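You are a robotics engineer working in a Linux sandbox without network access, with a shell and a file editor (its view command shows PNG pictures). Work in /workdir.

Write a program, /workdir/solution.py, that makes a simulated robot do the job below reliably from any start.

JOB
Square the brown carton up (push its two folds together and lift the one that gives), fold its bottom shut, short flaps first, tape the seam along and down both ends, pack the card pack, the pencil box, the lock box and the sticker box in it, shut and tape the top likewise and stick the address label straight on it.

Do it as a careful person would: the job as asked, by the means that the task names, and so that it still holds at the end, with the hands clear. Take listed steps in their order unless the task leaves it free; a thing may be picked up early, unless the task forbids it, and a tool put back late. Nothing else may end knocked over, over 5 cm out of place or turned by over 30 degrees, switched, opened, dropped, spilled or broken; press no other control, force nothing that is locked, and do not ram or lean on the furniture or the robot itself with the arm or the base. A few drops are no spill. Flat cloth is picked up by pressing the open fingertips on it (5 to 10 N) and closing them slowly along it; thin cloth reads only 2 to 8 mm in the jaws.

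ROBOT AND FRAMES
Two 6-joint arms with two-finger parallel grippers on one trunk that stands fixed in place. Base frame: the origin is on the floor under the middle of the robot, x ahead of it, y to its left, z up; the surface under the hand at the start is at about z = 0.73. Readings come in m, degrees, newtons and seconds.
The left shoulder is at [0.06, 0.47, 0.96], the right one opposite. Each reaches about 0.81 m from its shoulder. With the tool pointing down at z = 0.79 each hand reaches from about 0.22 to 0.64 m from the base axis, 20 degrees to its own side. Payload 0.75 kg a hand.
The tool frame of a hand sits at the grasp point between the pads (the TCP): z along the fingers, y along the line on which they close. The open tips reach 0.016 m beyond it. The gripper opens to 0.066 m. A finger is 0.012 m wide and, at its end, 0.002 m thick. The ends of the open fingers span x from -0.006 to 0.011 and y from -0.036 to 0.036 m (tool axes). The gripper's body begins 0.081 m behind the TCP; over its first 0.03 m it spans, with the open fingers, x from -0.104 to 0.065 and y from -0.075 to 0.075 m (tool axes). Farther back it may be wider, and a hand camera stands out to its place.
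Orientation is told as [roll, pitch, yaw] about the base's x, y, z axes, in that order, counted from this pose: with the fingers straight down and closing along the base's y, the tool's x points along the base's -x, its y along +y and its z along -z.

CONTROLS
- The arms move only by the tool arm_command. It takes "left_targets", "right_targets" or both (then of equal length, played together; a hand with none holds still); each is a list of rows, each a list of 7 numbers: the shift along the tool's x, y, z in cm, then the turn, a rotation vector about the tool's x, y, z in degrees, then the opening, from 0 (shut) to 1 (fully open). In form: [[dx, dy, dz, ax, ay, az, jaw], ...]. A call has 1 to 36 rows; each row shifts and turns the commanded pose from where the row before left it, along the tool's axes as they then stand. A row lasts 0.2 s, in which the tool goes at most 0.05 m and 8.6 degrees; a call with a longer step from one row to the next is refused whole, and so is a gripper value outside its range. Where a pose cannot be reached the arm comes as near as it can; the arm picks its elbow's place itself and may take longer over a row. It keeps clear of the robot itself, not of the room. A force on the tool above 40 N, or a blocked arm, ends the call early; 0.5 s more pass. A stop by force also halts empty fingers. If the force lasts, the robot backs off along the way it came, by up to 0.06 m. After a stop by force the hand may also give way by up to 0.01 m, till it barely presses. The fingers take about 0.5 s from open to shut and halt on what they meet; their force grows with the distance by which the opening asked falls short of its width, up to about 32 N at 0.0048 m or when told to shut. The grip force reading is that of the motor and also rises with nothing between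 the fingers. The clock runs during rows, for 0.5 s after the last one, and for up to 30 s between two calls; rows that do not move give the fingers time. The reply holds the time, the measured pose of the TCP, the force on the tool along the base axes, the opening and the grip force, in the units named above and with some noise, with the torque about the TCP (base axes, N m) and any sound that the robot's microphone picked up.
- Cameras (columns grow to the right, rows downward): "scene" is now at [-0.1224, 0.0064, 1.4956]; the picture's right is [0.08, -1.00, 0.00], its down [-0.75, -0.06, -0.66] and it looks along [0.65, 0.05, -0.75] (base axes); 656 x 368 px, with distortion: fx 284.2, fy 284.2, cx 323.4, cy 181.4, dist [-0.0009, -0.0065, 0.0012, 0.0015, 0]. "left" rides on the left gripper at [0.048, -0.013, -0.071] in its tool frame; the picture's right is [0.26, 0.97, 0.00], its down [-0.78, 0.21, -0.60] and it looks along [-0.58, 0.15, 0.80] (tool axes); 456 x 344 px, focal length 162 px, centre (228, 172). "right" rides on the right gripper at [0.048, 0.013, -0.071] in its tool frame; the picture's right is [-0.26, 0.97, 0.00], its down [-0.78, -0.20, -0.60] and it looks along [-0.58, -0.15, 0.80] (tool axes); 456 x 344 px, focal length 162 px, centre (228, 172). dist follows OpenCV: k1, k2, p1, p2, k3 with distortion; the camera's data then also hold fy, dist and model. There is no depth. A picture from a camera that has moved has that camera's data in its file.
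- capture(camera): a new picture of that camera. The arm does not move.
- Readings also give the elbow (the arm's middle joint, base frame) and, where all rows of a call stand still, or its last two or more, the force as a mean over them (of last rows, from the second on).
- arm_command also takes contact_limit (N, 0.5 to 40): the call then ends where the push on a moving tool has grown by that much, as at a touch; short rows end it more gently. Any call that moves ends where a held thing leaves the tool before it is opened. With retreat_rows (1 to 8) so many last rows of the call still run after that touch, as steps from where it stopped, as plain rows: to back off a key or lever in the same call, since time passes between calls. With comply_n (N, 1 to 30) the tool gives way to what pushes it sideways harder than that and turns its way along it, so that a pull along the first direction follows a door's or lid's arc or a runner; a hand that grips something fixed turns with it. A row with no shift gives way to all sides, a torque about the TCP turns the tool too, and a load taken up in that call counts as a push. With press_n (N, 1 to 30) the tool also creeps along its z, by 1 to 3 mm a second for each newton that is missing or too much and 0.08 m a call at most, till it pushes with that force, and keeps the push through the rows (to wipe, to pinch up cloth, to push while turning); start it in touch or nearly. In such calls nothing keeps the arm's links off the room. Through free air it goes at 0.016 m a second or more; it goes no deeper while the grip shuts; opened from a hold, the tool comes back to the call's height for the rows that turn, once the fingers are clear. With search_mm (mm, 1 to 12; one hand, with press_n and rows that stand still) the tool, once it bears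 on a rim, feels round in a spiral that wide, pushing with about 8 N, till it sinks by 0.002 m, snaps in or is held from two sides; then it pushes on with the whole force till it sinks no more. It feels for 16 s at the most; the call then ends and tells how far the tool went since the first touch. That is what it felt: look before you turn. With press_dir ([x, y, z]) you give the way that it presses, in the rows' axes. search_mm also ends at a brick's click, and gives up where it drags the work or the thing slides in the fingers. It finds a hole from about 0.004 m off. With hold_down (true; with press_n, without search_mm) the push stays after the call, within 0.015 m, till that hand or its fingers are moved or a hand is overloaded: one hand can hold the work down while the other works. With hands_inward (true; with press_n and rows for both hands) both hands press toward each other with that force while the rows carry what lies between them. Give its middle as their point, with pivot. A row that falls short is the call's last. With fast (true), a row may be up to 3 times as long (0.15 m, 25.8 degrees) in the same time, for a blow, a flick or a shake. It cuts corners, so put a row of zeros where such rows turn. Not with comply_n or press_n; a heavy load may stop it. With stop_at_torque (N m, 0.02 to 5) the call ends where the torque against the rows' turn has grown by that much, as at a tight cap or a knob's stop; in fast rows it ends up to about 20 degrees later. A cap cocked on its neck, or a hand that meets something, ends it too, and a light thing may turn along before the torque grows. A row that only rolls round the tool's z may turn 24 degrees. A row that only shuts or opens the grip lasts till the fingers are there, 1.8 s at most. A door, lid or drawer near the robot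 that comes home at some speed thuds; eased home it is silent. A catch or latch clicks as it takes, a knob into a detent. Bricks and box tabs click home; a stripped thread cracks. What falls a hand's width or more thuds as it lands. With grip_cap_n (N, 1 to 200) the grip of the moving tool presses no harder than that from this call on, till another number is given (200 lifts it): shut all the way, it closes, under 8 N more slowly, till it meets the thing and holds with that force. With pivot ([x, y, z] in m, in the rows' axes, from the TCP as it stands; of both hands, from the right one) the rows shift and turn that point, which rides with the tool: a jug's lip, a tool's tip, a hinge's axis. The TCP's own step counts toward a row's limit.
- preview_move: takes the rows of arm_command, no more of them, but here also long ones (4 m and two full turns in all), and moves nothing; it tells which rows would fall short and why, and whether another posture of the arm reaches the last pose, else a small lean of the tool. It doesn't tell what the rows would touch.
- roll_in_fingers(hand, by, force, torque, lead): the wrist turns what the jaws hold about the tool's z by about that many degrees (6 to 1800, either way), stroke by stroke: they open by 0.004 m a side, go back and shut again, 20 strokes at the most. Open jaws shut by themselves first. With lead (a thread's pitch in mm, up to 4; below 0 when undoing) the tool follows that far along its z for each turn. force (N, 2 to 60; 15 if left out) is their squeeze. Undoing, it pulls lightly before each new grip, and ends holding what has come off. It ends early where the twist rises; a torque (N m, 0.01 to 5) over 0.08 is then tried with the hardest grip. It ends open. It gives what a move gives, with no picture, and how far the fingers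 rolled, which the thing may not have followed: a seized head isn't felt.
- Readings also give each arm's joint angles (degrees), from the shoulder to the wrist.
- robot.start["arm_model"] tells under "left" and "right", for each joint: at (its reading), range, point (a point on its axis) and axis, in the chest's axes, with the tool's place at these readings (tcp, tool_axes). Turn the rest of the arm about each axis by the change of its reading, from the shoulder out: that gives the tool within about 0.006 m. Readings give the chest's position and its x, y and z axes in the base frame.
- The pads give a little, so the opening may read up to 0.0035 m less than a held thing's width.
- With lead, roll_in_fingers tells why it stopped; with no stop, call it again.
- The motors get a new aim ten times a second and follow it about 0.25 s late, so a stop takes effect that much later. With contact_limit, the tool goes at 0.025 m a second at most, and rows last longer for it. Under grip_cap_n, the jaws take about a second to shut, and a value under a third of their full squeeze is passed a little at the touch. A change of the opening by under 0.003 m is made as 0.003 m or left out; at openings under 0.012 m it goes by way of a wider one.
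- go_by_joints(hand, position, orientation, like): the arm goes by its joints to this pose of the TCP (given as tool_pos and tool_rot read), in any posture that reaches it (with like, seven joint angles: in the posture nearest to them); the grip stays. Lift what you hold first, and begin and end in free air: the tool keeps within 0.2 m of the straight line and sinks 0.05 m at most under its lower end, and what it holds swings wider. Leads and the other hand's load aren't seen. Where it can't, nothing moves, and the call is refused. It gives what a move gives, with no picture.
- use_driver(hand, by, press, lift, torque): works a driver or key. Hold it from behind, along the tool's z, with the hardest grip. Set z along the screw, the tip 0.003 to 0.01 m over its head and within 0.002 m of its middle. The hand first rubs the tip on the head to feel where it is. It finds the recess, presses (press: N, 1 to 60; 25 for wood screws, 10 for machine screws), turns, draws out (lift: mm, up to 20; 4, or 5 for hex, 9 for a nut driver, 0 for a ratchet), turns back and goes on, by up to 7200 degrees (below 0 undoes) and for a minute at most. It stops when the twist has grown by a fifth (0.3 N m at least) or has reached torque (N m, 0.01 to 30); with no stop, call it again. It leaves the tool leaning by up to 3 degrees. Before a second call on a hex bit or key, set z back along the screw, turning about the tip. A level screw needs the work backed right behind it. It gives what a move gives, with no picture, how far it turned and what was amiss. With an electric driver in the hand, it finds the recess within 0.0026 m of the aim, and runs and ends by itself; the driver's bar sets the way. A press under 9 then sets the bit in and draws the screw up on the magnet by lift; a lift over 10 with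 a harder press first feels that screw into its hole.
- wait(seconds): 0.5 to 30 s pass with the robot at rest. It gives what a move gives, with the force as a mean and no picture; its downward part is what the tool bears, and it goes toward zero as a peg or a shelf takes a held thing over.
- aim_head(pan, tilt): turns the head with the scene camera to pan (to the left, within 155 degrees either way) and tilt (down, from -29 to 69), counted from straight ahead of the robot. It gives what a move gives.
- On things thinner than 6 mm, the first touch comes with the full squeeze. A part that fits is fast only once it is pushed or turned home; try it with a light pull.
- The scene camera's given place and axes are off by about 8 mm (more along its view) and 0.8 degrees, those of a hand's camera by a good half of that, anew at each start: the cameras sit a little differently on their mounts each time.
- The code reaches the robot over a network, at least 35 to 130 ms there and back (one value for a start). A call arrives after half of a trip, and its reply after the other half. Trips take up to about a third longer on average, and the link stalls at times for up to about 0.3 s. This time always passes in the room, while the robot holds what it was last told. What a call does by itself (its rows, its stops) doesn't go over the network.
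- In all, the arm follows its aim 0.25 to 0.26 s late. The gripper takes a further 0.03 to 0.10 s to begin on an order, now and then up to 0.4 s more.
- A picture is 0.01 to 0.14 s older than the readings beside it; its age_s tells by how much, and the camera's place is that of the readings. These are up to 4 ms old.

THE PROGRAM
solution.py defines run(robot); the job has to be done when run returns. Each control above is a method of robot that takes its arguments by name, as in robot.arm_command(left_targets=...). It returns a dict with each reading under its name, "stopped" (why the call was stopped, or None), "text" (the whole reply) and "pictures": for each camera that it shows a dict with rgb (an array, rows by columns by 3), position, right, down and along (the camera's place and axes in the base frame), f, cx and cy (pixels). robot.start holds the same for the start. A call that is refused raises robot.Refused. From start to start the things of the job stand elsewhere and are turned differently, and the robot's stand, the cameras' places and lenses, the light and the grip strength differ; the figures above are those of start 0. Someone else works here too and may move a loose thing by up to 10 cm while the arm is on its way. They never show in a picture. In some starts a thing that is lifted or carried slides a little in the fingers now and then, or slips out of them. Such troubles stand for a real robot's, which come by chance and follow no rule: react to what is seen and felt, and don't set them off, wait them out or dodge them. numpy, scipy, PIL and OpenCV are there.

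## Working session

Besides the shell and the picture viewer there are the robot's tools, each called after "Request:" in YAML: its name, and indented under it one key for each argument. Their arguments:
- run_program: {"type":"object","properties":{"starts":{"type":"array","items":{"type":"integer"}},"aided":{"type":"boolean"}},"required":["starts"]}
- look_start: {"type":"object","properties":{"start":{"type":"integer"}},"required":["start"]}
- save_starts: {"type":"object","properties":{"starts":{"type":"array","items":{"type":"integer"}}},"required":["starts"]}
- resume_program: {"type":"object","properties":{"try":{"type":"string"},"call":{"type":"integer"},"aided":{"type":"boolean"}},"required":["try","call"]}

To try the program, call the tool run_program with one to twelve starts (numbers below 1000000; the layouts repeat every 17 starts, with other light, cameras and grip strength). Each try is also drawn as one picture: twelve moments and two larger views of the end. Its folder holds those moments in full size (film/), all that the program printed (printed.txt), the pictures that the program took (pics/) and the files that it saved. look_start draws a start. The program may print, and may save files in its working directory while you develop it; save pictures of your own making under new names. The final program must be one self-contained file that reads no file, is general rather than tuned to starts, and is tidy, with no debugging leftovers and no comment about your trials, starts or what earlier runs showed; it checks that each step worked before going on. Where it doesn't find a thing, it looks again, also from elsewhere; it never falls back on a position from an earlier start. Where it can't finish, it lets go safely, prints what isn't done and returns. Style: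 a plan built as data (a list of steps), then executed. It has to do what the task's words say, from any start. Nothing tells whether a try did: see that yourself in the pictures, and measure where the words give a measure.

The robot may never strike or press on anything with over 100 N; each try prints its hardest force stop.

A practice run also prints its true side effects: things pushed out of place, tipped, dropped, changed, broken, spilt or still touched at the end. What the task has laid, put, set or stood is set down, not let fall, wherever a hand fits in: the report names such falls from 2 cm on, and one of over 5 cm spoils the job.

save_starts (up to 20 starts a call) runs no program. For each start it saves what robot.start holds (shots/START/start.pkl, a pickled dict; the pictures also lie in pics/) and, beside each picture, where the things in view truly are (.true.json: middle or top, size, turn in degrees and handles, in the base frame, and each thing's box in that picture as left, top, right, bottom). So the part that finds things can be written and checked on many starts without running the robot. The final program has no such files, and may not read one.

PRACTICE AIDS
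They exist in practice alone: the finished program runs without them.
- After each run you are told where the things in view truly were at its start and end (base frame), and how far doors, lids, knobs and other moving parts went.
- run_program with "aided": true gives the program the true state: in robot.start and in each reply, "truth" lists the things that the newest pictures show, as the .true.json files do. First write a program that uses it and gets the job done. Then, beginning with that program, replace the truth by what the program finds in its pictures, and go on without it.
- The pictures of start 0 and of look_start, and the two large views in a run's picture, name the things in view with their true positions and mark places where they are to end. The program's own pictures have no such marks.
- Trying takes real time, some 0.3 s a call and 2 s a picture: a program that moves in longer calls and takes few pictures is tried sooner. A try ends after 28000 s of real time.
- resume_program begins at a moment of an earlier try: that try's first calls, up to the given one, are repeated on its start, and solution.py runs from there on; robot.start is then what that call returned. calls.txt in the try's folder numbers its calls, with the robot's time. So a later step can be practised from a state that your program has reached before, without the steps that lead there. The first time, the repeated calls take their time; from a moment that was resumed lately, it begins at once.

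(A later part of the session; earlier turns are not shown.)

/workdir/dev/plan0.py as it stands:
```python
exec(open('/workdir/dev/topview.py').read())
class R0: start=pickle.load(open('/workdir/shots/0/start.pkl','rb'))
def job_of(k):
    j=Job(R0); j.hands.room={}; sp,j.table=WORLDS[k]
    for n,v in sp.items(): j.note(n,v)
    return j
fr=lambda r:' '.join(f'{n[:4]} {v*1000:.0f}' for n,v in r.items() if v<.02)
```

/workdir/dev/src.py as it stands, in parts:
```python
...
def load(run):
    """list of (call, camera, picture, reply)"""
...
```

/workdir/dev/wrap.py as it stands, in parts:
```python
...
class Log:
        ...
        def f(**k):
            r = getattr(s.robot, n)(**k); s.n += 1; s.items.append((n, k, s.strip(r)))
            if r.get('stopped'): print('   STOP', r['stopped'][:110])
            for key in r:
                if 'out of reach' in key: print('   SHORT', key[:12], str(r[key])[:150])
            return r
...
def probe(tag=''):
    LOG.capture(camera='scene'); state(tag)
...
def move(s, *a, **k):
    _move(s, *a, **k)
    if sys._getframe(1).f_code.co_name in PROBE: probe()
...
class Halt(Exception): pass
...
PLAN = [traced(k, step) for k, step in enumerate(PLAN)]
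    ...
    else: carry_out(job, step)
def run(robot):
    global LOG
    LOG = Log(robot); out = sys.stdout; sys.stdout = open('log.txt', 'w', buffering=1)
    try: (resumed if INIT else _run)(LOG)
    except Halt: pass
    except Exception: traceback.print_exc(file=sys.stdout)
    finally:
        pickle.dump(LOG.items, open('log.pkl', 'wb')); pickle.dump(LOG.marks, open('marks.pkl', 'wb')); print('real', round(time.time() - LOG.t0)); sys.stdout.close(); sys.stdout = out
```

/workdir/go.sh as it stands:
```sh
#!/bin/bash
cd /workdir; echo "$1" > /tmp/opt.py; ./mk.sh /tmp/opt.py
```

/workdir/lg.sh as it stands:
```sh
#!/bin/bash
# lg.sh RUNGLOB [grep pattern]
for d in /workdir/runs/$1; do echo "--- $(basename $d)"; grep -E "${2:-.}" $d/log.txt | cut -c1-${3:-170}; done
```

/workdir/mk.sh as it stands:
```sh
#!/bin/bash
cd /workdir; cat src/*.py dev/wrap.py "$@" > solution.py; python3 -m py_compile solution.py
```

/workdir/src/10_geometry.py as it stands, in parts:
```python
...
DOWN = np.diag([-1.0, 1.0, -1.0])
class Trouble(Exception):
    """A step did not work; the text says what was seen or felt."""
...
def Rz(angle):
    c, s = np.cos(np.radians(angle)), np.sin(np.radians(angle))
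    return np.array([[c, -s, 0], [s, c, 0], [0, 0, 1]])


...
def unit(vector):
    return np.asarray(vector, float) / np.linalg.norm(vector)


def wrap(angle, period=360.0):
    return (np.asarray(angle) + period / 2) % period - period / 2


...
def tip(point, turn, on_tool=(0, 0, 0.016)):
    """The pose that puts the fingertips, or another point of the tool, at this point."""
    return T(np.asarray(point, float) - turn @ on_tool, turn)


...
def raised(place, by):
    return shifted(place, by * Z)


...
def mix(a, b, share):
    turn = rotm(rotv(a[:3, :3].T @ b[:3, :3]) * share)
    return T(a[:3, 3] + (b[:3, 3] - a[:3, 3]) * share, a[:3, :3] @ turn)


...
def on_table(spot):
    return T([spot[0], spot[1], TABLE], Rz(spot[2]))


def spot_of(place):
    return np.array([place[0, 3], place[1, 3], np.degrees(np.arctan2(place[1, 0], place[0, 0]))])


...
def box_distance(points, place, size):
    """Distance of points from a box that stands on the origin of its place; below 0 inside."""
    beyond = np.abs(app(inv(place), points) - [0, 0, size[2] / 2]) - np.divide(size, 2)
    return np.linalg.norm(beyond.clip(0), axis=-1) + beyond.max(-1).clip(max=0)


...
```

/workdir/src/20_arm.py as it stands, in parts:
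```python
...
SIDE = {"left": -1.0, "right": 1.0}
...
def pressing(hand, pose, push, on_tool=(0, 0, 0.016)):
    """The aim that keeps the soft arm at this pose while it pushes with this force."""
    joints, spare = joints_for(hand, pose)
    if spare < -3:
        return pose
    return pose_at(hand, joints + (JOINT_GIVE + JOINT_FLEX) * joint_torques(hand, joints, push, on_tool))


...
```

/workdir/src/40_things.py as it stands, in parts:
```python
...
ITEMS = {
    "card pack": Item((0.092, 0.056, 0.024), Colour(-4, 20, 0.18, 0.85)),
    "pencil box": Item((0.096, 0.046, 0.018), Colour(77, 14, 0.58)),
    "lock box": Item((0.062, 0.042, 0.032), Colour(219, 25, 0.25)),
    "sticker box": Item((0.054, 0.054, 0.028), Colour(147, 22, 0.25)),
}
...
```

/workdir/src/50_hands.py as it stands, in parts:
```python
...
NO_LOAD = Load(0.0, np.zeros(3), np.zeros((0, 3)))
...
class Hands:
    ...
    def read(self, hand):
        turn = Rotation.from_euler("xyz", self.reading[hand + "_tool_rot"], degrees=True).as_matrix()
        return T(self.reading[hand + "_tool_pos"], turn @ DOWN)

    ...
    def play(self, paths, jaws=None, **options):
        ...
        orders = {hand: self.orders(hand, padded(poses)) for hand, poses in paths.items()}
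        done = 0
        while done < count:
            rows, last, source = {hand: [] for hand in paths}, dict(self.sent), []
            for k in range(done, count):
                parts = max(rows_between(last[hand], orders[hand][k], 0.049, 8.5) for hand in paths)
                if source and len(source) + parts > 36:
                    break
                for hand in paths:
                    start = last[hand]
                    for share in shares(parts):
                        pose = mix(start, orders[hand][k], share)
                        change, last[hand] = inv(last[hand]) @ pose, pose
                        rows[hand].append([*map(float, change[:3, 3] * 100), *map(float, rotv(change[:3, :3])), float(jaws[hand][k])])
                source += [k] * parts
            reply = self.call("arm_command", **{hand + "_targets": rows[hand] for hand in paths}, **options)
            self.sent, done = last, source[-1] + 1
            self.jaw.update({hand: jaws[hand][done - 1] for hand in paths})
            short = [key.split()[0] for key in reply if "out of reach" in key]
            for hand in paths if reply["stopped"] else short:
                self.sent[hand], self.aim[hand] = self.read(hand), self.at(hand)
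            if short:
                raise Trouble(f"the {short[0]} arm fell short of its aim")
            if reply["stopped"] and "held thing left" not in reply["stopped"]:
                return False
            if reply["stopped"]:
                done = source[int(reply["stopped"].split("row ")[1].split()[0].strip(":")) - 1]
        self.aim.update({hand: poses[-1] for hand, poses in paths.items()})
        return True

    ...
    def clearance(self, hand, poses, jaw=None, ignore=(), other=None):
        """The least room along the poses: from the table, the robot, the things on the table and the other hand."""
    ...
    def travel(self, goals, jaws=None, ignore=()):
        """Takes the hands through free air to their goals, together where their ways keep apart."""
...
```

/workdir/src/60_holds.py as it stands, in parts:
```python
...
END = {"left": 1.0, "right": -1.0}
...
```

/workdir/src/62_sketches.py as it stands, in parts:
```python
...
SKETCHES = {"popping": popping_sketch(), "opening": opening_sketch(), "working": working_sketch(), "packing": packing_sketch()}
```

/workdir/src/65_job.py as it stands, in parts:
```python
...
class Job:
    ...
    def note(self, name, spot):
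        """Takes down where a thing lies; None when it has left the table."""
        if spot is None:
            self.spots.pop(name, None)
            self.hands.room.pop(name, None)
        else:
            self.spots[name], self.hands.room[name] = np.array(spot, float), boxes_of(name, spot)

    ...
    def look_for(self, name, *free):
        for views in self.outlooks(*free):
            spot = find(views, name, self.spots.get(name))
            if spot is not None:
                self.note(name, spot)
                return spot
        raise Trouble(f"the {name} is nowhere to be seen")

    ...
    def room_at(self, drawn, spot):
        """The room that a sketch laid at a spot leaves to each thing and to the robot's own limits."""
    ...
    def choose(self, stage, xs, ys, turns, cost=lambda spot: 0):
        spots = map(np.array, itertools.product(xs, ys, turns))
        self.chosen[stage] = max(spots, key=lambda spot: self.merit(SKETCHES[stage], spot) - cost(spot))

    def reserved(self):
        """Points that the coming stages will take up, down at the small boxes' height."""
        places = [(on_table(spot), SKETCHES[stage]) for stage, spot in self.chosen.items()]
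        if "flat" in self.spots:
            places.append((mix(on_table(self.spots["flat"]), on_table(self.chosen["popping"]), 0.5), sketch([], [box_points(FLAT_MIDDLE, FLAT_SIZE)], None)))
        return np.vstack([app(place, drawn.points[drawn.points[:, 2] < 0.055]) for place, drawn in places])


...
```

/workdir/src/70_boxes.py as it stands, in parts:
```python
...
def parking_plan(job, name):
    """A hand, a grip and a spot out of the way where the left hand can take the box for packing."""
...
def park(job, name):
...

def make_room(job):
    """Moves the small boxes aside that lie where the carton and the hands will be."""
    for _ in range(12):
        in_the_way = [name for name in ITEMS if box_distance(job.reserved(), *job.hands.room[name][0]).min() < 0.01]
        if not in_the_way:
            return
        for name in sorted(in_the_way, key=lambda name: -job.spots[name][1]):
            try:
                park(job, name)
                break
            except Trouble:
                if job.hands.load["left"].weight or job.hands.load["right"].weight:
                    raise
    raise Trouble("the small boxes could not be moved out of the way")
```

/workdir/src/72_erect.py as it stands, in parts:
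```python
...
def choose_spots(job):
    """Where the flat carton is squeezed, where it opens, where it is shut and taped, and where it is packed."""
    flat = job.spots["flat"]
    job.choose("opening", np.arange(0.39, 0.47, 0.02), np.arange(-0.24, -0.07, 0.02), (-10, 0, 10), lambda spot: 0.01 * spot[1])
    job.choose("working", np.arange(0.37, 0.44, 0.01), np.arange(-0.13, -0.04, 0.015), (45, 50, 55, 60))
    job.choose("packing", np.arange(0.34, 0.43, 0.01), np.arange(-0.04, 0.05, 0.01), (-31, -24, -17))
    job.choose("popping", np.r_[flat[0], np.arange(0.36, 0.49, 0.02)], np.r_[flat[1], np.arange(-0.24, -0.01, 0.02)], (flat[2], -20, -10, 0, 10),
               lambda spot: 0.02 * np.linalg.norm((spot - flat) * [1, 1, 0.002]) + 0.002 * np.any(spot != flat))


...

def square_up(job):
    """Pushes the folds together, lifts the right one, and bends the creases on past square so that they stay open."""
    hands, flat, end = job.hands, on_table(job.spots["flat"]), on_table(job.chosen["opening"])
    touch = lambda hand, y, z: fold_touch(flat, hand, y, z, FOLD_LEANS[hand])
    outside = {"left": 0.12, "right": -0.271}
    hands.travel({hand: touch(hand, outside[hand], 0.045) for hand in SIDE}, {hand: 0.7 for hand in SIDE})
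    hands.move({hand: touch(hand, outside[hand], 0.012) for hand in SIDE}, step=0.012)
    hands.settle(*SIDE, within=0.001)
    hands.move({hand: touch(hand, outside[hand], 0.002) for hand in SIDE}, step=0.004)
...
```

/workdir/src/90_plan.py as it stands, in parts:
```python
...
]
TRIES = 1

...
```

```bash
cd /workdir; ./lg.sh '075*' '^==|Trouble|Error|STOP|SHORT|OWN|real|chosen' 220
```

```text
--- 075_start0
== 0 [0] look over the table
== 25 [1] choose where to work
   chosen {'opening': [0.45, -0.16, 0.0], 'working': [0.37, -0.07, 55.0], 'packing': [0.35, -0.02, -31.0], 'popping': [0.4, -0.1, -20.0]}
== 25 [2] make room
== 25 [3] bring the flat carton into reach
Trouble in the step 'bring the flat carton into reach': the flat carton would not slide into reach
real 153
--- 075_start1
== 0 [0] look over the table
== 25 [1] choose where to work
   chosen {'opening': [0.45, -0.14, 0.0], 'working': [0.37, -0.115, 60.0], 'packing': [0.37, -0.01, -31.0], 'popping': [0.46, -0.14, 13.031]}
== 25 [2] make room
   STOP stopped in row 6 (left hand): the held thing left the tool; the commanded pose is now the measured one
KeyError: 'lock box'
real 133
--- 075_start16
== 0 [0] look over the table
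== 25 [1] choose where to work
   chosen {'opening': [0.45, -0.12, 10.0], 'working': [0.37, -0.115, 50.0], 'packing': [0.34, -0.02, -31.0], 'popping': [0.424, -0.104, -10.0]}
== 25 [2] make room
   STOP stopped in row 4 (left hand): the held thing left the tool; the commanded pose is now the measured one
KeyError: 'card pack'
real 130
--- 075_start4
== 0 [0] look over the table
== 25 [1] choose where to work
   chosen {'opening': [0.43, -0.1, 10.0], 'working': [0.37, -0.13, 45.0], 'packing': [0.35, -0.02, -31.0], 'popping': [0.396, -0.12, -10.0]}
== 25 [2] make room
== 55 [3] bring the flat carton into reach
Trouble in the step 'bring the flat carton into reach': the flat carton would not slide into reach
real 207
```

```bash
cd /workdir; sed -n '/make room/,$p' runs/075_start16/log.txt | cut -c1-150 | head -42; echo; sed -n '/flat carton into/,$p' runs/075_start4/log.txt | cut -c1-170 | head -14;  sed -n '/flat carton into/,$p' runs/075_start0/log.txt | cut -c1-170 | head -14
```

```text
== 25 [2] make room
#28 60s take:travel l 436,158,816 e 3,0,0 F -4,4,1 g 60.1 | 
#31 62s take:travel l 434,158,790 e 1,1,-1 F -0,-0,2 g 60.1 | 
#32 63s take:move l 433,160,749 e 0,3,-2 F -1,2,2 g 60.1 | 
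#33 64s take:settle l 432,154,750 e -1,-4,-1 F -3,4,1 g 60.1 | 
#34 64s take:settle l 434,158,749 e 1,1,-2 F 4,-4,-2 g 60.1 | 
#35 67s take:grip l 433,160,748 e 0,2,-3 F 4,-5,-0 g 41.1 | 
#36 68s take:move l 432,161,793 e -1,3,-4 F 0,-0,-4 g 41.1 | 
#37 73s park:travel l 389,351,770 e -1,1,-1 F 1,-0,1 g 41.1 | 
#38 74s set_down:move l 386,352,749 e -2,1,-0 F 0,1,4 g 41.1 | 
#39 76s set_down:grip l 387,352,747 e -2,2,-2 F 0,-0,4 g 60.1 | 
#40 77s park:move l 391,349,799 e 1,-1,-2 F 0,-1,-3 g 60.1 | 
#43 84s take:travel l 274,74,815 e -1,-0,-1 F -3,5,2 g 66.0 | 
#46 85s take:travel l 274,73,790 e -1,-1,-1 F -1,-1,2 g 66.0 | 
#47 87s take:move l 273,75,748 e -2,2,-3 F -0,-1,2 g 66.0 | 
#48 87s take:settle l 276,74,751 e 1,0,0 F -2,4,0 g 66.0 | 
#49 90s take:grip l 277,73,752 e 2,-1,1 F -2,4,4 g 55.6 | 
   STOP stopped in row 4 (left hand): the held thing left the tool; the commanded pose is now the measured one
#51 93s take:move l 279,67,805 e 4,-6,8 F 1,1,-4 g 0.0 | 
#52 98s park:travel l 558,350,777 e 3,-0,6 F 0,-1,1 g 0.0 | 
Traceback (most recent call last):
  File "solution.py", line 1697, in run
    try: (resumed if INIT else _run)(LOG)
         ~~~~~~~~~~~~~~~~~~~~~~~~~~~^^^^^
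  File "solution.py", line 1621, in run
    undone = carry_out(Job(robot))
  File "solution.py", line 1609, in carry_out
    PLAN[at].action(job)
    ~~~~~~~~~~~~~~~^^^^^
  File "solution.py", line 1684, in action
    print(f'== {LOG.n} [{k}] {step.name}'); step.action(job)
                                            ~~~~~~~~~~~^^^^^
  File "solution.py", line 1423, in make_room
    in_the_way = [name for name in ITEMS if box_distance(job.reserved(), *job.hands.room[name][0]).min() < 0.01]
                                                                          ~~~~~~~~~~~~~~^^^^^^
KeyError: 'card pack'
real 130

== 55 [3] bring the flat carton into reach
#59 117s slide_flat:travel r 393,-296,796 e -1,-0,-2 F 5,3,-3 g 66.1 | 
#60 120s slide_flat:move r 388,-298,757 e -1,-5,7 F -10,-9,26 g 66.1 | 
   TRUE  LW=2
#62 121s slide_flat:move r 395,-290,807 e -1,0,-1 F 0,-0,-4 g 66.1 | 
   TRUE  LW=2
#67 127s slide_flat:travel r 400,-295,800 e 3,-1,2 F -0,0,3 g 66.1 | 
#68 130s slide_flat:move r 394,-298,757 e 2,-5,7 F -8,-8,22 g 66.1 | 
   TRUE  LW=2
#70 131s slide_flat:move r 397,-291,807 e -1,-1,-1 F 0,0,-3 g 66.1 | 
   TRUE  LW=2
#75 137s slide_flat:travel r 396,-294,798 e -2,0,0 F 0,0,2 g 66.1 | 
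#76 140s slide_flat:move r 390,-298,757 e -1,-5,7 F -11,-10,25 g 66.1 | 
   TRUE  LW=2
== 25 [3] bring the flat carton into reach
#29 66s slide_flat:travel r 312,-149,796 e -2,0,-2 F 4,4,-3 g 65.9 | 
#30 70s slide_flat:move r 282,-220,757 e 4,7,5 F 3,7,4 g 65.9 | 
   TRUE  LW=2
#32 71s slide_flat:move r 283,-224,805 e 0,-1,-3 F -1,1,-4 g 65.9 | 
   TRUE  LW=2
#37 77s slide_flat:travel r 296,-197,797 e -1,-1,-1 F -2,-4,1 g 65.9 | 
#38 80s slide_flat:move r 291,-228,757 e 3,8,5 F 2,6,5 g 65.9 | 
   TRUE  LW=2
#40 81s slide_flat:move r 292,-232,807 e 0,-1,-1 F -1,0,-4 g 65.9 | 
   TRUE  LW=2
#45 87s slide_flat:travel r 297,-221,798 e -1,-1,0 F -3,-3,2 g 65.9 | 
#46 90s slide_flat:move r 297,-233,758 e 0,9,6 F 1,6,6 g 65.9 | 
   TRUE  LW=2
```

```bash
cd /workdir; sed -n '/make room/,$p' runs/075_start1/log.txt | grep -E "^#|STOP" | cut -c1-100; sed -n '/make room/,/bring/p' runs/075_start4/log.txt | grep -E "grip|STOP" | cut -c1-100; python3 - <<'E'
import pickle
for r,n in (('075_start16',50),('075_start1',None)):
    L=pickle.load(open(f'/workdir/runs/{r}/log.pkl','rb'))
    for i,(c,k,x) in enumerate(L):
        if x.get('stopped'): print(i,x['text'][:700]); print(L[i-1][2]['left_grip_force'])
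E
```

```text
#28 66s take:travel l 307,98,816 e -0,-1,-0 F -4,6,1 g 60.1 | 
#31 68s take:travel l 307,98,790 e 1,-2,-1 F 1,-1,2 g 60.1 | 
#32 68s take:settle l 305,101,788 e -1,2,-3 F 3,-6,-2 g 60.1 | 
#33 69s take:settle l 306,101,791 e 1,1,-0 F 0,1,-3 g 60.1 | 
#34 70s take:move l 309,97,755 e 3,-2,4 F 0,-1,2 g 60.1 | 
#35 71s take:settle l 304,101,749 e -2,2,-2 F 1,-2,2 g 60.1 | 
#36 72s take:settle l 305,102,750 e -0,3,-1 F -3,5,1 g 60.1 | 
#37 75s take:grip l 307,99,751 e 2,-0,-0 F -1,1,2 g 41.1 | 
#38 76s take:move l 306,102,795 e 0,2,-2 F 0,-0,-5 g 41.1 | 
   STOP stopped in row 6 (left hand): the held thing left the tool; the commanded pose is now the me
#40 87s park:travel l 304,271,777 e 4,-4,6 F 2,-1,2 g 0.4 | 
#43 92s take:travel l 416,85,825 e 1,-2,9 F -5,7,0 g 66.0 | 
#46 94s take:travel l 417,84,802 e 1,-5,11 F 2,-1,2 g 66.0 | 
#47 94s take:settle l 415,92,790 e -0,3,-1 F -1,1,2 g 66.0 | 
#48 95s take:settle l 415,91,788 e -1,2,-3 F -3,4,2 g 66.0 | 
#49 96s take:move l 415,90,749 e -0,1,-2 F -4,4,2 g 66.0 | 
#50 99s take:grip l 416,88,748 e 0,-0,-3 F -3,3,2 g 55.7 | 
#51 100s take:move l 415,90,789 e -1,1,-8 F -1,-0,-4 g 55.7 | 
#52 103s park:travel l 334,271,776 e 4,-4,5 F 2,-2,-1 g 55.7 | 
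#53 104s set_down:settle l 329,276,770 e -1,1,-1 F 1,-1,1 g 55.7 | 
#54 105s set_down:move l 328,277,749 e -1,1,-0 F 2,-1,1 g 55.7 | 
#55 106s set_down:grip l 328,277,749 e -1,1,-0 F 1,-1,1 g 65.6 | 
#56 107s park:move l 329,276,800 e -1,1,-1 F -1,1,-4 g 65.6 | 
#33 67s take:grip l 278,145,748 e -1,2,-3 F 1,1,3 g 55.5 | 
#39 76s set_down:grip l 311,352,749 e -3,2,-1 F -1,0,3 g 65.7 | 
#50 95s take:grip l 407,67,751 e 1,-2,0 F 2,-2,3 g 44.8 | 
#54 105s set_down:grip l 446,366,746 e -2,1,-2 F 0,1,2 g 63.8 | 
50 t: 92.4
left_tool_pos: [0.2736, 0.0793, 0.7966]
left_tool_rot: [-0.8, -2.3, 95.5]
left_ft_force: [0.9, -0.1, 0.3]
left_moment: [0.03, 0.07, -0.05]
left_finger_gap: 0.0159
left_grip_force: 0.2
left_joint angles: [62.1, 33.1, 0.0, 94.4, -1.9, 54.3, 158.7]
left_elbow: [0.16, 0.2808, 1.1791]
right_tool_pos: [0.4658, -0.272, 0.9001]
right_tool_rot: [-43.5, 32.5, -134.5]
right_ft_force: [-2.7, -0.2, -0.1]
right_moment: [0.02, -0.1, -0.06]
right_finger_gap: 0.066
right_grip_force: 0.0
right_joint angles: [5.8, 30.2, 0.0, 93.7, 53.1, 77.0, 104.2]
right_elbow: [0.2611, -0.4491, 1.1891]
left joints allow a turn about the tool's z of: [330.0, -10.0]
chest position: [0.0, -0.0, 0.9601]
chest axes: [[1.0
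10.4
39 t: 79.5
left_tool_pos: [0.3461, 0.1623, 0.8562]
left_tool_rot: [2.3, -0.3, -157.0]
left_ft_force: [0.0, -1.1, -0.1]
left_moment: [0.08, 0.03, 0.04]
left_finger_gap: 0.0121
left_grip_force: 0.1
left_joint angles: [46.6, 20.7, 0.0, 102.4, 1.3, 54.9, -111.2]
left_elbow: [0.171, 0.3529, 1.2202]
right_tool_pos: [0.4661, -0.2724, 0.8999]
right_tool_rot: [-43.7, 32.6, -134.5]
right_ft_force: [-2.1, 0.3, -0.6]
right_moment: [-0.03, -0.08, -0.08]
right_finger_gap: 0.066
right_grip_force: 0.0
right_joint angles: [5.7, 30.3, 0.0, 93.5, 53.2, 77.2, 104.0]
right_elbow: [0.2621, -0.4501, 1.1889]
left joints allow a turn about the tool's z of: [60.0, -280.0]
chest position: [-0.0001, -0.0001, 0.96]
chest a
10.1
```

View /workdir/runs/075_start16/film.png

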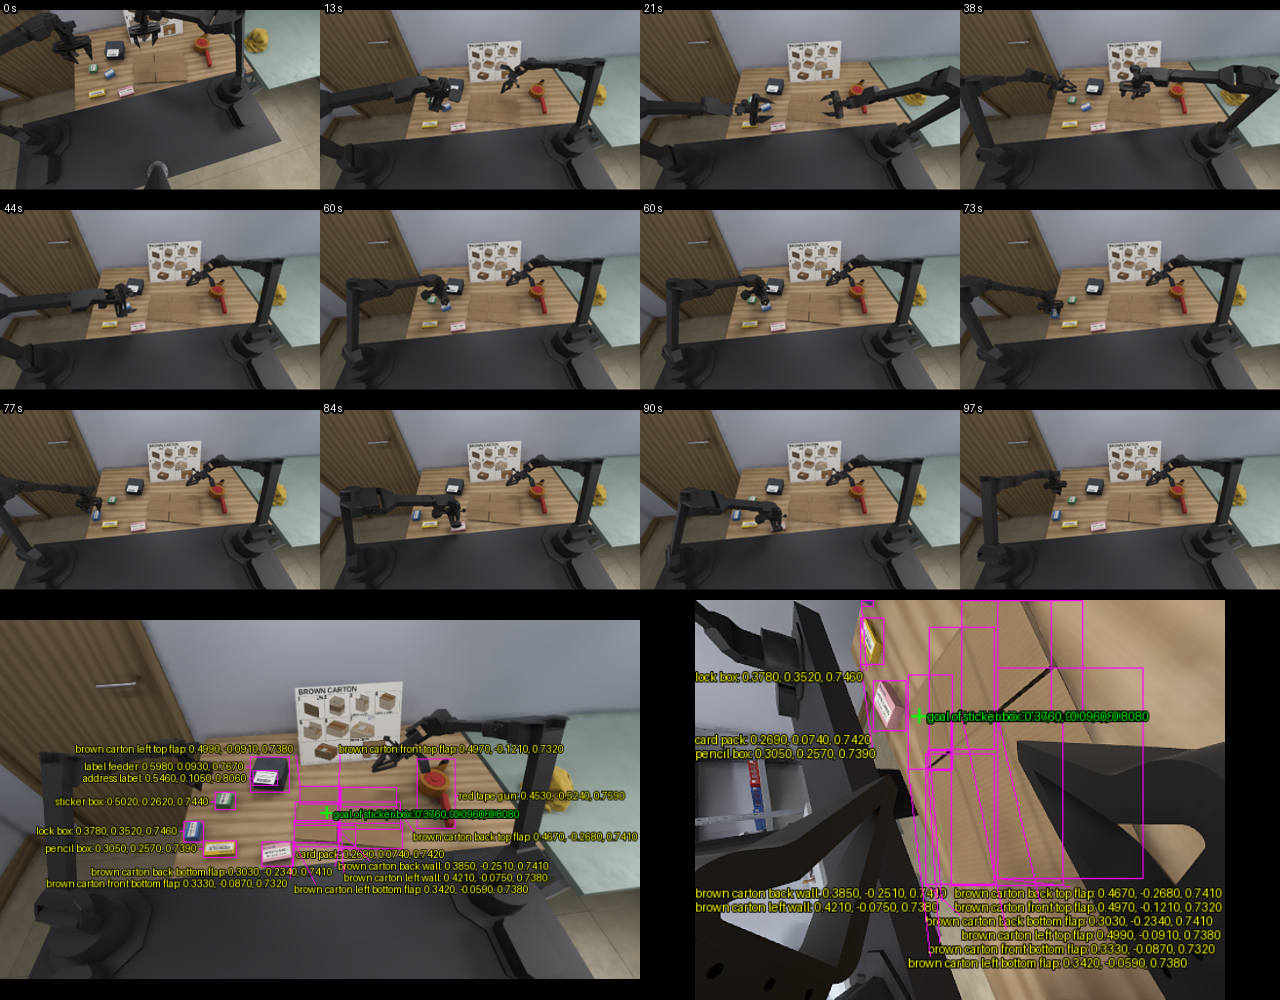

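```bash
cd /workdir; cat > dev/plan3.py <<'E'
exec(open('/workdir/dev/plan0.py').read())
def one(k):
    j=job_of(k); f=j.spots['flat']; S=SKETCHES['popping']
    fx=lambda s:{a:b for a,b in j.room_at(S,s).items() if a not in ITEMS}
    out=f'{k} flat {f[0]*100:.0f},{f[1]*100:.0f},{f[2]:.0f}: {fr(fx(f))}'
    best=max((f+[dx,dy,0] for dx in np.arange(-.1,.1,.01) for dy in np.arange(-.14,.16,.01)),key=lambda s:min(min(fx(s).values()),.012)-.03*np.linalg.norm(s-f))
    return out+f' || same yaw d {(best-f)[0]*100:.0f},{(best-f)[1]*100:.0f}: {fr(fx(best))}'
if __name__=='__main__':
    import multiprocessing as mp
    print('\n'.join(mp.Pool(2).map(one,range(17))))
E
OMP_NUM_THREADS=1 python3 dev/plan3.py
```

```text
0 flat 44,-3,-44: feed 9 reac -31 robo -24 tabl 11 || same yaw d 4,11: feed -13 leaf 14 reac -6 robo 8
1 flat 49,-18,14: gun 14 reac -31 || same yaw d -3,2: reac 16
2 flat 33,-22,6: gun -17 || same yaw d -5,4: gun 14 robo 16
3 flat 36,-14,-17: reac 13 robo 13 || same yaw d -0,0: reac 13 robo 13
4 flat 39,-12,0: gun -17 || same yaw d -4,3: gun 14
5 flat 44,-18,0: gun -17 reac -10 || same yaw d -4,3: gun 14
6 flat 51,-19,-13: gun 4 leaf 15 reac -153 || same yaw d -8,8: reac 18
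7 flat 44,-22,0: gun -17 reac -58 || same yaw d -4,4: gun 19 reac 13
8 flat 49,-12,0: gun -17 reac -3 || same yaw d -4,3: gun 14
9 flat 41,-14,-21: feed -2 reac -27 || same yaw d -2,1: feed 12 reac 13
10 flat 32,-12,20: gun -17 robo 12 || same yaw d 1,5: gun 18
11 flat 33,-6,2: gun -5 || same yaw d -0,5: gun 12
12 flat 39,-8,0: gun -17 || same yaw d -4,3: gun 14
13 flat 34,-18,13: gun -13 || same yaw d -3,0: gun 14
14 flat 49,-8,0: gun -17 || same yaw d -4,3: gun 14
15 flat 44,-26,-9: gun -17 reac -149 || same yaw d -7,8: reac 13
16 flat 42,-10,-12: feed 16 || same yaw d -0,0: feed 16
```

```bash
cd /workdir; python3 - <<'E'
import re
def sub(p,a,b):
    s=open(p).read(); assert a in s,(p,a); open(p,'w').write(s.replace(a,b))
p='src/72_erect.py'; s=open(p).read()
i=s.index('    job.choose("popping"'); j=s.index('def square_up')
s=s[:i]+'''    job.choose("popping", flat[0] + np.arange(-7, 5) * 0.015, flat[1] + np.arange(-5, 9) * 0.015, (flat[2], -20, 0),
               lambda spot: 0.03 * np.linalg.norm((spot - flat)[:2]) + 0.008 * (spot[2] != flat[2]))


def slide_flat(job):
    """Draws the flat carton under the fingertips to where both hands can get at its folds."""
    hands = job.hands
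    least = lambda spot: min(value for name, value in job.room_at(SKETCHES["popping"], spot).items() if name not in ITEMS)
    for _ in range(5):
        flat, goal = job.look_for("flat", *SIDE), job.chosen["popping"]
        if least(flat) > min(0.008, least(goal) - 0.004):
            job.chosen["popping"] = flat
            return
        turning = abs(goal[2] - flat[2]) > 6
        way = [mix(on_table(flat), on_table(goal if turning else [*goal[:2], flat[2]]), share) for share in np.linspace(0, 1, 7)]
        grips = {}
        for hand in SIDE if turning else ["right"]:
            ys = {"left": (0.06, 0.02), "right": (-0.17, -0.2) if turning else (-0.09, -0.13, -0.17)}[hand]
            options = [tip([x, y, 0.011], Rz(turn) @ DOWN) for y in ys for x in (0, -0.08) for turn in (0, -45 * END[hand], -90 * END[hand])]
            grips[hand] = max(options, key=lambda grip: min(0.03, *(hands.clearance(hand, [raised(place @ grip, 0.03)], 1, ["flat"]) for place in way[::6])))
        hands.travel({hand: raised(way[0] @ grip, 0.035) for hand, grip in grips.items()}, {hand: 1 for hand in grips})
        push = lambda place, grip, k: 3 * unit((way[-1] @ grip - way[0] @ grip)[:3, 3]) * (k > 0) - 8 * Z
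        hands.move({hand: [pressing(hand, place @ grip, push(place, grip, k)) for k, place in enumerate(way)] for hand, grip in grips.items()}, step=0.01, turn=3)
        hands.move({hand: raised(way[-1] @ grip, 0.05) for hand, grip in grips.items()}, step=0.02)
        job.note("flat", spot_of(way[-1]))
    raise Trouble("the flat carton would not slide into reach")


'''+s[j:]
s=s.replace("push = lambda place, grip, k:","push = lambda grip, k:").replace("push(place, grip, k)","push(grip, k)")
open(p,'w').write(s)
sub('src/50_hands.py','''            if reply["stopped"]:
                done =''','''            for hand in paths:
                if reply["stopped"] and hand in reply["stopped"].split(":")[0] and self.load[hand].weight:
                    self.load[hand] = NO_LOAD
                    raise Trouble(f"what the {hand} hand carried has slipped out of its fingers")
            if reply["stopped"]:
                done =''')
p='src/70_boxes.py'; s=open(p).read()
i=s.index('def make_room')
s=s[:i]+'''def parkable(job, name):
    try:
        return bool(parking_plan(job, name))
    except Trouble:
        return False


def make_room(job):
    """Moves the small boxes aside that lie where the carton and the hands will be."""
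    for name in ITEMS:
        if name not in job.spots:
            job.look_for(name, *SIDE)
    for _ in range(10):
        room = {name: box_distance(job.reserved(), *job.hands.room[name][0]).min() for name in ITEMS}
        in_the_way = sorted((name for name in ITEMS if room[name] < 0.01), key=lambda name: -job.spots[name][1])
        name = next((name for name in in_the_way if parkable(job, name)), None)
        if name is None:
            break
        park(job, name)
    if min(room.values()) < -0.005:
        raise Trouble("the small boxes could not be moved out of the way")


'''
open(p,'w').write(s)
sub('src/90_plan.py','TRIES = 1','TRIES = 3')
sub('dev/wrap.py',"def run(robot):\n    global LOG","def run(robot):\n    global LOG")
E
cat >> dev/wrap.py <<'E'
def once(*names):
    """dev: no second try of these steps"""
    def guard(step):
        def action(job):
            try: step.action(job)
            except Trouble as t: print('Trouble', t); probe(); raise Halt()
        return step._replace(action=action)
    PLAN[:] = [guard(s) if any(s.name.startswith(n) for n in names) else s for s in PLAN]
E
cat > dev/plan3.py <<'E'
exec(open('/workdir/dev/plan0.py').read())
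def one(k):
    j=job_of(k); f=j.spots['flat']; S=SKETCHES['popping']; t=time.time(); choose_spots(j)
    fx=lambda s:{a:b for a,b in j.room_at(S,s).items() if a not in ITEMS}; best=j.chosen['popping']
    return f'{k} {time.time()-t:.0f}s d {((best-f)*[100,100,1]).round()}: {fr(fx(best))}'
if __name__=='__main__':
    import multiprocessing as mp
    print('\n'.join(mp.Pool(2).map(one,range(17))))
E
OMP_NUM_THREADS=1 python3 dev/plan3.py; ./go.sh "PROBE={'square_up','stand_up','swing_flaps','fold_short_flaps','fold_long_flaps','slide_flat'}; once('square','stand','fold')"
```

```text
0 4s d [-3. -8. 24.]: 
1 4s d [-3.  3.  0.]: 
2 4s d [-4.  9.  0.]: 
3 4s d [2. 0. 0.]: 
4 4s d [-6.  2.  0.]: 
5 4s d [-6.  2.  0.]: 
6 4s d [-9.  8.  0.]: 
7 4s d [-9.  3.  0.]: 
8 4s d [-10.  -3.   0.]: 
9 4s d [-3.  3. 21.]: 
10 4s d [2. 6. 0.]: 
11 4s d [0. 6. 0.]: 
12 4s d [-8. -2.  0.]: 
13 4s d [-3.  3.  0.]: 
14 5s d [-8. -2.  0.]: 
15 4s d [-9.  8.  0.]: 
16 5s d [ 0. -2.  0.]: 
```

Request:
run_program:
  starts: [0,4,16]
  aided: true

```text
start 0: the program ran to its end; ended at 89 s after 46 calls; force stops 2, the hardest at 54 N; side effects: none; picture: runs/076_start0/film.png
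truly, at the start (base frame, m): card pack middle [0.397, 0.423, 0.742], turned -14.0 degrees; brown carton inside top [0.407, 0.0, 0.808], turned -134.0 degrees; pencil box middle [0.278, 0.277, 0.739], turned 106.0 degrees; lock box middle [0.389, 0.323, 0.746], turned -43.0 degrees; sticker box middle [0.323, 0.151, 0.744], turned -155.0 degrees; address label middle [0.429, 0.184, 0.806], turned -79.0 degrees; brown carton front bottom flap middle [0.375, 0.031, 0.732], turned to 0.0 degrees (shut 90.0, open 0.0); brown carton left bottom flap middle [0.399, 0.05, 0.738], turned to 0.0 degrees (shut 90.0, open 0.0); brown carton back bottom flap middle [0.272, -0.078, 0.741], turned to 0.0 degrees (shut 90.0, open 0.0); brown carton left wall middle [0.457, -0.005, 0.738], turned to 2.0 degrees (shut 90.0, open 0.0); brown carton back wall middle [0.333, -0.136, 0.741], turned to 178.0 degrees (shut 90.0, open 0.0); brown carton left top flap middle [0.515, -0.06, 0.738], turned to 0.0 degrees (shut 90.0, open 0.0); brown carton front top flap middle [0.497, -0.085, 0.732], turned to 0.0 degrees (shut 90.0, open 0.0); brown carton back top flap middle [0.393, -0.193, 0.741], turned to 0.0 degrees (shut 90.0, open 0.0); label feeder middle [0.481, 0.194, 0.767], turned -79.0 degrees; carton leaflet middle [0.728, -0.15, 0.863], turned -93.0 degrees
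truly, at the end (base frame, m): brown carton middle [0.41, -0.103, 0.732], turned -111.0 degrees; card pack middle [0.397, 0.423, 0.742], turned -14.0 degrees; brown carton inside top [0.373, -0.089, 0.809], turned -111.0 degrees; pencil box middle [0.278, 0.277, 0.739], turned 106.0 degrees; lock box middle [0.389, 0.323, 0.746], turned -43.0 degrees; sticker box middle [0.323, 0.151, 0.744], turned -155.0 degrees; address label middle [0.429, 0.184, 0.806], turned -79.0 degrees; brown carton left wall middle [0.421, -0.075, 0.738], turned to 2.0 degrees (shut 90.0, open 0.0); brown carton right wall middle [0.346, -0.271, 0.734], turned to 2.0 degrees (shut 90.0, open 0.0); brown carton left top flap middle [0.495, -0.103, 0.738], turned to 0.0 degrees (shut 90.0, open 0.0); brown carton left bottom flap middle [0.346, -0.046, 0.738], turned to 0.4 degrees (shut 90.0, open 0.0); brown carton right bottom flap middle [0.271, -0.242, 0.734], turned to -0.0 degrees (shut 90.0, open 0.0); brown carton back wall middle [0.356, -0.243, 0.741], turned to 178.0 degrees (shut 90.0, open 0.0); brown carton front top flap middle [0.488, -0.133, 0.732], turned to 0.0 degrees (shut 90.0, open 0.0); brown carton front bottom flap middle [0.332, -0.073, 0.732], turned to -0.0 degrees (shut 90.0, open 0.0); brown carton back bottom flap middle [0.278, -0.213, 0.741], turned to 0.0 degrees (shut 90.0, open 0.0)
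truly, parts that move: brown carton front bottom flap turns from 90 (shut) to 0 (open) degrees: 0 at the start, 0 to 0 on the way, -0 at the end; brown carton left bottom flap turns from 90 (shut) to 0 (open) degrees: 0 at the start, 0 to 0.5 on the way, 0.4 at the end; brown carton back bottom flap turns from 90 (shut) to 0 (open) degrees: 0 at the start, 0 to 0 on the way, 0 at the end; brown carton left wall turns from 90 (shut) to 0 (open) degrees: 2 at the start, 2 to 2 on the way, 2 at the end; brown carton back wall turns from 90 (shut) to 0 (open) degrees: 178 at the start, 178 to 178 on the way, 178 at the end; brown carton left top flap turns from 90 (shut) to 0 (open) degrees: 0 at the start, 0 to 0 on the way, 0 at the end; brown carton front top flap turns from 90 (shut) to 0 (open) degrees: 0 at the start, 0 to 0 on the way, 0 at the end; brown carton back top flap turns from 90 (shut) to 0 (open) degrees: 0 at the start, 0 to 0 on the way, 0 at the end

start 4: the program ran to its end; ended at 141 s after 76 calls; force stops 2, the hardest at 46 N; side effects: none; picture: runs/076_start4/film.png
truly, at the start (base frame, m): card pack middle [0.268, 0.144, 0.742], turned -98.0 degrees; brown carton inside top [0.347, -0.125, 0.808], turned -90.0 degrees; pencil box middle [0.395, 0.068, 0.739], turned -7.0 degrees; lock box middle [0.321, 0.248, 0.746], turned 62.0 degrees; sticker box middle [0.466, 0.265, 0.744], turned -93.0 degrees; address label middle [0.53, 0.11, 0.806], turned -90.0 degrees; brown carton left bottom flap middle [0.307, -0.095, 0.738], turned to 0.0 degrees (shut 90.0, open 0.0); brown carton left wall middle [0.387, -0.095, 0.738], turned to 2.0 degrees (shut 90.0, open 0.0); brown carton front bottom flap middle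 [0.303, -0.125, 0.732], turned to 0.0 degrees (shut 90.0, open 0.0); brown carton left top flap middle [0.467, -0.095, 0.738], turned to 0.0 degrees (shut 90.0, open 0.0); brown carton front top flap middle [0.471, -0.125, 0.732], turned to 0.0 degrees (shut 90.0, open 0.0); brown carton back bottom flap middle [0.303, -0.275, 0.741], turned to 0.0 degrees (shut 90.0, open 0.0); brown carton back wall middle [0.387, -0.275, 0.741], turned to 178.0 degrees (shut 90.0, open 0.0); brown carton back top flap middle [0.471, -0.275, 0.741], turned to 0.0 degrees (shut 90.0, open 0.0); label feeder middle [0.583, 0.11, 0.767], turned -90.0 degrees
truly, at the end (base frame, m): card pack middle [0.303, 0.35, 0.742], turned -180.0 degrees; brown carton inside top [0.289, -0.124, 0.808], turned -90.0 degrees; pencil box middle [0.439, 0.366, 0.739], turned 180.0 degrees; lock box middle [0.321, 0.248, 0.746], turned 62.0 degrees; sticker box middle [0.466, 0.265, 0.744], turned -93.0 degrees; address label middle [0.53, 0.11, 0.806], turned -90.0 degrees; brown carton left wall middle [0.329, -0.094, 0.738], turned to 2.0 degrees (shut 90.0, open 0.0); brown carton right wall middle [0.328, -0.304, 0.734], turned to 2.0 degrees (shut 90.0, open 0.0); brown carton left top flap middle [0.409, -0.094, 0.738], turned to 0.0 degrees (shut 90.0, open 0.0); brown carton left bottom flap middle [0.249, -0.094, 0.738], turned to 0.0 degrees (shut 90.0, open 0.0); brown carton right bottom flap middle [0.248, -0.304, 0.734], turned to -0.0 degrees (shut 90.0, open 0.0); brown carton back wall middle [0.328, -0.274, 0.741], turned to 178.0 degrees (shut 90.0, open 0.0); brown carton front top flap middle [0.412, -0.124, 0.732], turned to 0.0 degrees (shut 90.0, open 0.0); brown carton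 front bottom flap middle [0.245, -0.124, 0.732], turned to 0.0 degrees (shut 90.0, open 0.0); red tape gun middle [0.406, -0.526, 0.759], turned 10.0 degrees; brown carton back bottom flap middle [0.245, -0.274, 0.741], turned to 0.0 degrees (shut 90.0, open 0.0)
truly, parts that move: brown carton left bottom flap turns from 90 (shut) to 0 (open) degrees: 0 at the start, 0 to 0 on the way, 0 at the end; brown carton left wall turns from 90 (shut) to 0 (open) degrees: 2 at the start, 2 to 2 on the way, 2 at the end; brown carton front bottom flap turns from 90 (shut) to 0 (open) degrees: 0 at the start, 0 to 0 on the way, 0 at the end; brown carton left top flap turns from 90 (shut) to 0 (open) degrees: 0 at the start, 0 to 0 on the way, 0 at the end; brown carton front top flap turns from 90 (shut) to 0 (open) degrees: 0 at the start, 0 to 0 on the way, 0 at the end; brown carton back bottom flap turns from 90 (shut) to 0 (open) degrees: 0 at the start, 0 to 0 on the way, 0 at the end; brown carton back wall turns from 90 (shut) to 0 (open) degrees: 178 at the start, 178 to 178 on the way, 178 at the end; brown carton back top flap turns from 90 (shut) to 0 (open) degrees: 0 at the start, 0 to 0 on the way, 0 at the end

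start 16: the program ran to its end; ended at 124 s after 71 calls; force stops 2, the hardest at 43 N; side effects: none; picture: runs/076_start16/film.png
truly, at the start (base frame, m): brown carton middle [0.415, -0.104, 0.732], turned -102.0 degrees; card pack middle [0.267, 0.075, 0.742], turned -86.0 degrees; brown carton inside top [0.376, -0.096, 0.808], turned -102.0 degrees; pencil box middle [0.305, 0.257, 0.739], turned 88.0 degrees; lock box middle [0.425, 0.158, 0.746], turned 114.0 degrees; sticker box middle [0.502, 0.262, 0.744], turned -9.0 degrees; address label middle [0.546, 0.105, 0.806], turned -104.0 degrees; brown carton left wall middle [0.421, -0.075, 0.738], turned to 2.0 degrees (shut 90.0, open 0.0); brown carton left bottom flap middle [0.342, -0.059, 0.738], turned to 0.0 degrees (shut 90.0, open 0.0); brown carton front bottom flap middle [0.333, -0.087, 0.732], turned to 0.0 degrees (shut 90.0, open 0.0); brown carton left top flap middle [0.499, -0.091, 0.738], turned to 0.0 degrees (shut 90.0, open 0.0); brown carton front top flap middle [0.497, -0.121, 0.732], turned to 0.0 degrees (shut 90.0, open 0.0); brown carton back wall middle [0.385, -0.251, 0.741], turned to 178.0 degrees (shut 90.0, open 0.0); brown carton back bottom flap middle [0.303, -0.234, 0.741], turned to 0.0 degrees (shut 90.0, open 0.0); brown carton back top flap middle [0.467, -0.268, 0.741], turned to 0.0 degrees (shut 90.0, open 0.0); label feeder middle [0.598, 0.093, 0.767], turned -104.0 degrees
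truly, at the end (base frame, m): card pack middle [0.515, 0.35, 0.742], turned 179.0 degrees; brown carton inside top [0.376, -0.097, 0.808], turned -101.0 degrees; pencil box middle [0.305, 0.257, 0.739], turned 88.0 degrees; lock box middle [0.38, 0.352, 0.746], turned -1.0 degrees; sticker box middle [0.502, 0.262, 0.744], turned -9.0 degrees; brown carton left wall middle [0.421, -0.075, 0.738], turned to 2.0 degrees (shut 90.0, open 0.0); brown carton right wall middle [0.379, -0.281, 0.734], turned to 2.0 degrees (shut 90.0, open 0.0); brown carton left bottom flap middle [0.342, -0.059, 0.738], turned to 0.0 degrees (shut 90.0, open 0.0); brown carton left top flap middle [0.499, -0.091, 0.738], turned to 0.0 degrees (shut 90.0, open 0.0); brown carton back wall middle [0.385, -0.251, 0.741], turned to 178.0 degrees (shut 90.0, open 0.0); brown carton front bottom flap middle [0.332, -0.088, 0.732], turned to 0.0 degrees (shut 90.0, open 0.0); brown carton front top flap middle [0.497, -0.121, 0.732], turned to 0.0 degrees (shut 90.0, open 0.0); brown carton back bottom flap middle [0.303, -0.235, 0.741], turned to 0.0 degrees (shut 90.0, open 0.0); brown carton back top flap middle [0.467, -0.268, 0.741], turned to 0.0 degrees (shut 90.0, open 0.0); red tape gun middle [0.453, -0.524, 0.759], turned -12.0 degrees; label feeder middle [0.598, 0.093, 0.767], turned -104.0 degrees
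truly, parts that move: brown carton left wall turns from 90 (shut) to 0 (open) degrees: 2 at the start, 2 to 2 on the way, 2 at the end; brown carton left bottom flap turns from 90 (shut) to 0 (open) degrees: 0 at the start, 0 to 0 on the way, 0 at the end; brown carton front bottom flap turns from 90 (shut) to 0 (open) degrees: 0 at the start, 0 to 0 on the way, 0 at the end; brown carton left top flap turns from 90 (shut) to 0 (open) degrees: 0 at the start, 0 to 0 on the way, 0 at the end; brown carton front top flap turns from 90 (shut) to 0 (open) degrees: 0 at the start, 0 to 0 on the way, 0 at the end; brown carton back wall turns from 90 (shut) to 0 (open) degrees: 178 at the start, 178 to 178 on the way, 178 at the end; brown carton back bottom flap turns from 90 (shut) to 0 (open) degrees: 0 at the start, 0 to 0 on the way, 0 at the end; brown carton back top flap turns from 90 (shut) to 0 (open) degrees: 0 at the start, 0 to 0 on the way, 0 at the end
```

```bash
cd /workdir; ./lg.sh '076*' '^==|Trouble|Error|STOP|SHORT|OWN|real' 150
```

```text
--- 076_start0
== 0 [0] look over the table
== 25 [1] choose where to work
== 25 [2] make room
== 25 [3] bring the flat carton into reach
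== 36 [4] square the carton up
   STOP stopped in row 1 (right hand): the force on the tool passed its limit at 49 N (the readings are from after the
   STOP stopped in row 4 (right hand): the force on the tool passed its limit at 54 N (the readings are from after the
Trouble a move was stopped by a force
real 116
--- 076_start16
== 0 [0] look over the table
== 25 [1] choose where to work
== 25 [2] make room
== 58 [3] bring the flat carton into reach
== 61 [4] square the carton up
   STOP stopped in row 1 (right hand): the force on the tool passed its limit at 43 N (the readings are from after the
   STOP stopped in row 6 (right hand): the force on the tool passed its limit at 43 N (the readings are from after the
Trouble a move was stopped by a force
real 157
--- 076_start4
== 0 [0] look over the table
== 25 [1] choose where to work
== 25 [2] make room
== 55 [3] bring the flat carton into reach
== 66 [4] square the carton up
   STOP stopped in row 1 (right hand): the force on the tool passed its limit at 44 N (the readings are from after the
   STOP stopped in row 4 (right hand): the force on the tool passed its limit at 46 N (the readings are from after the
Trouble a move was stopped by a force
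real 177
```

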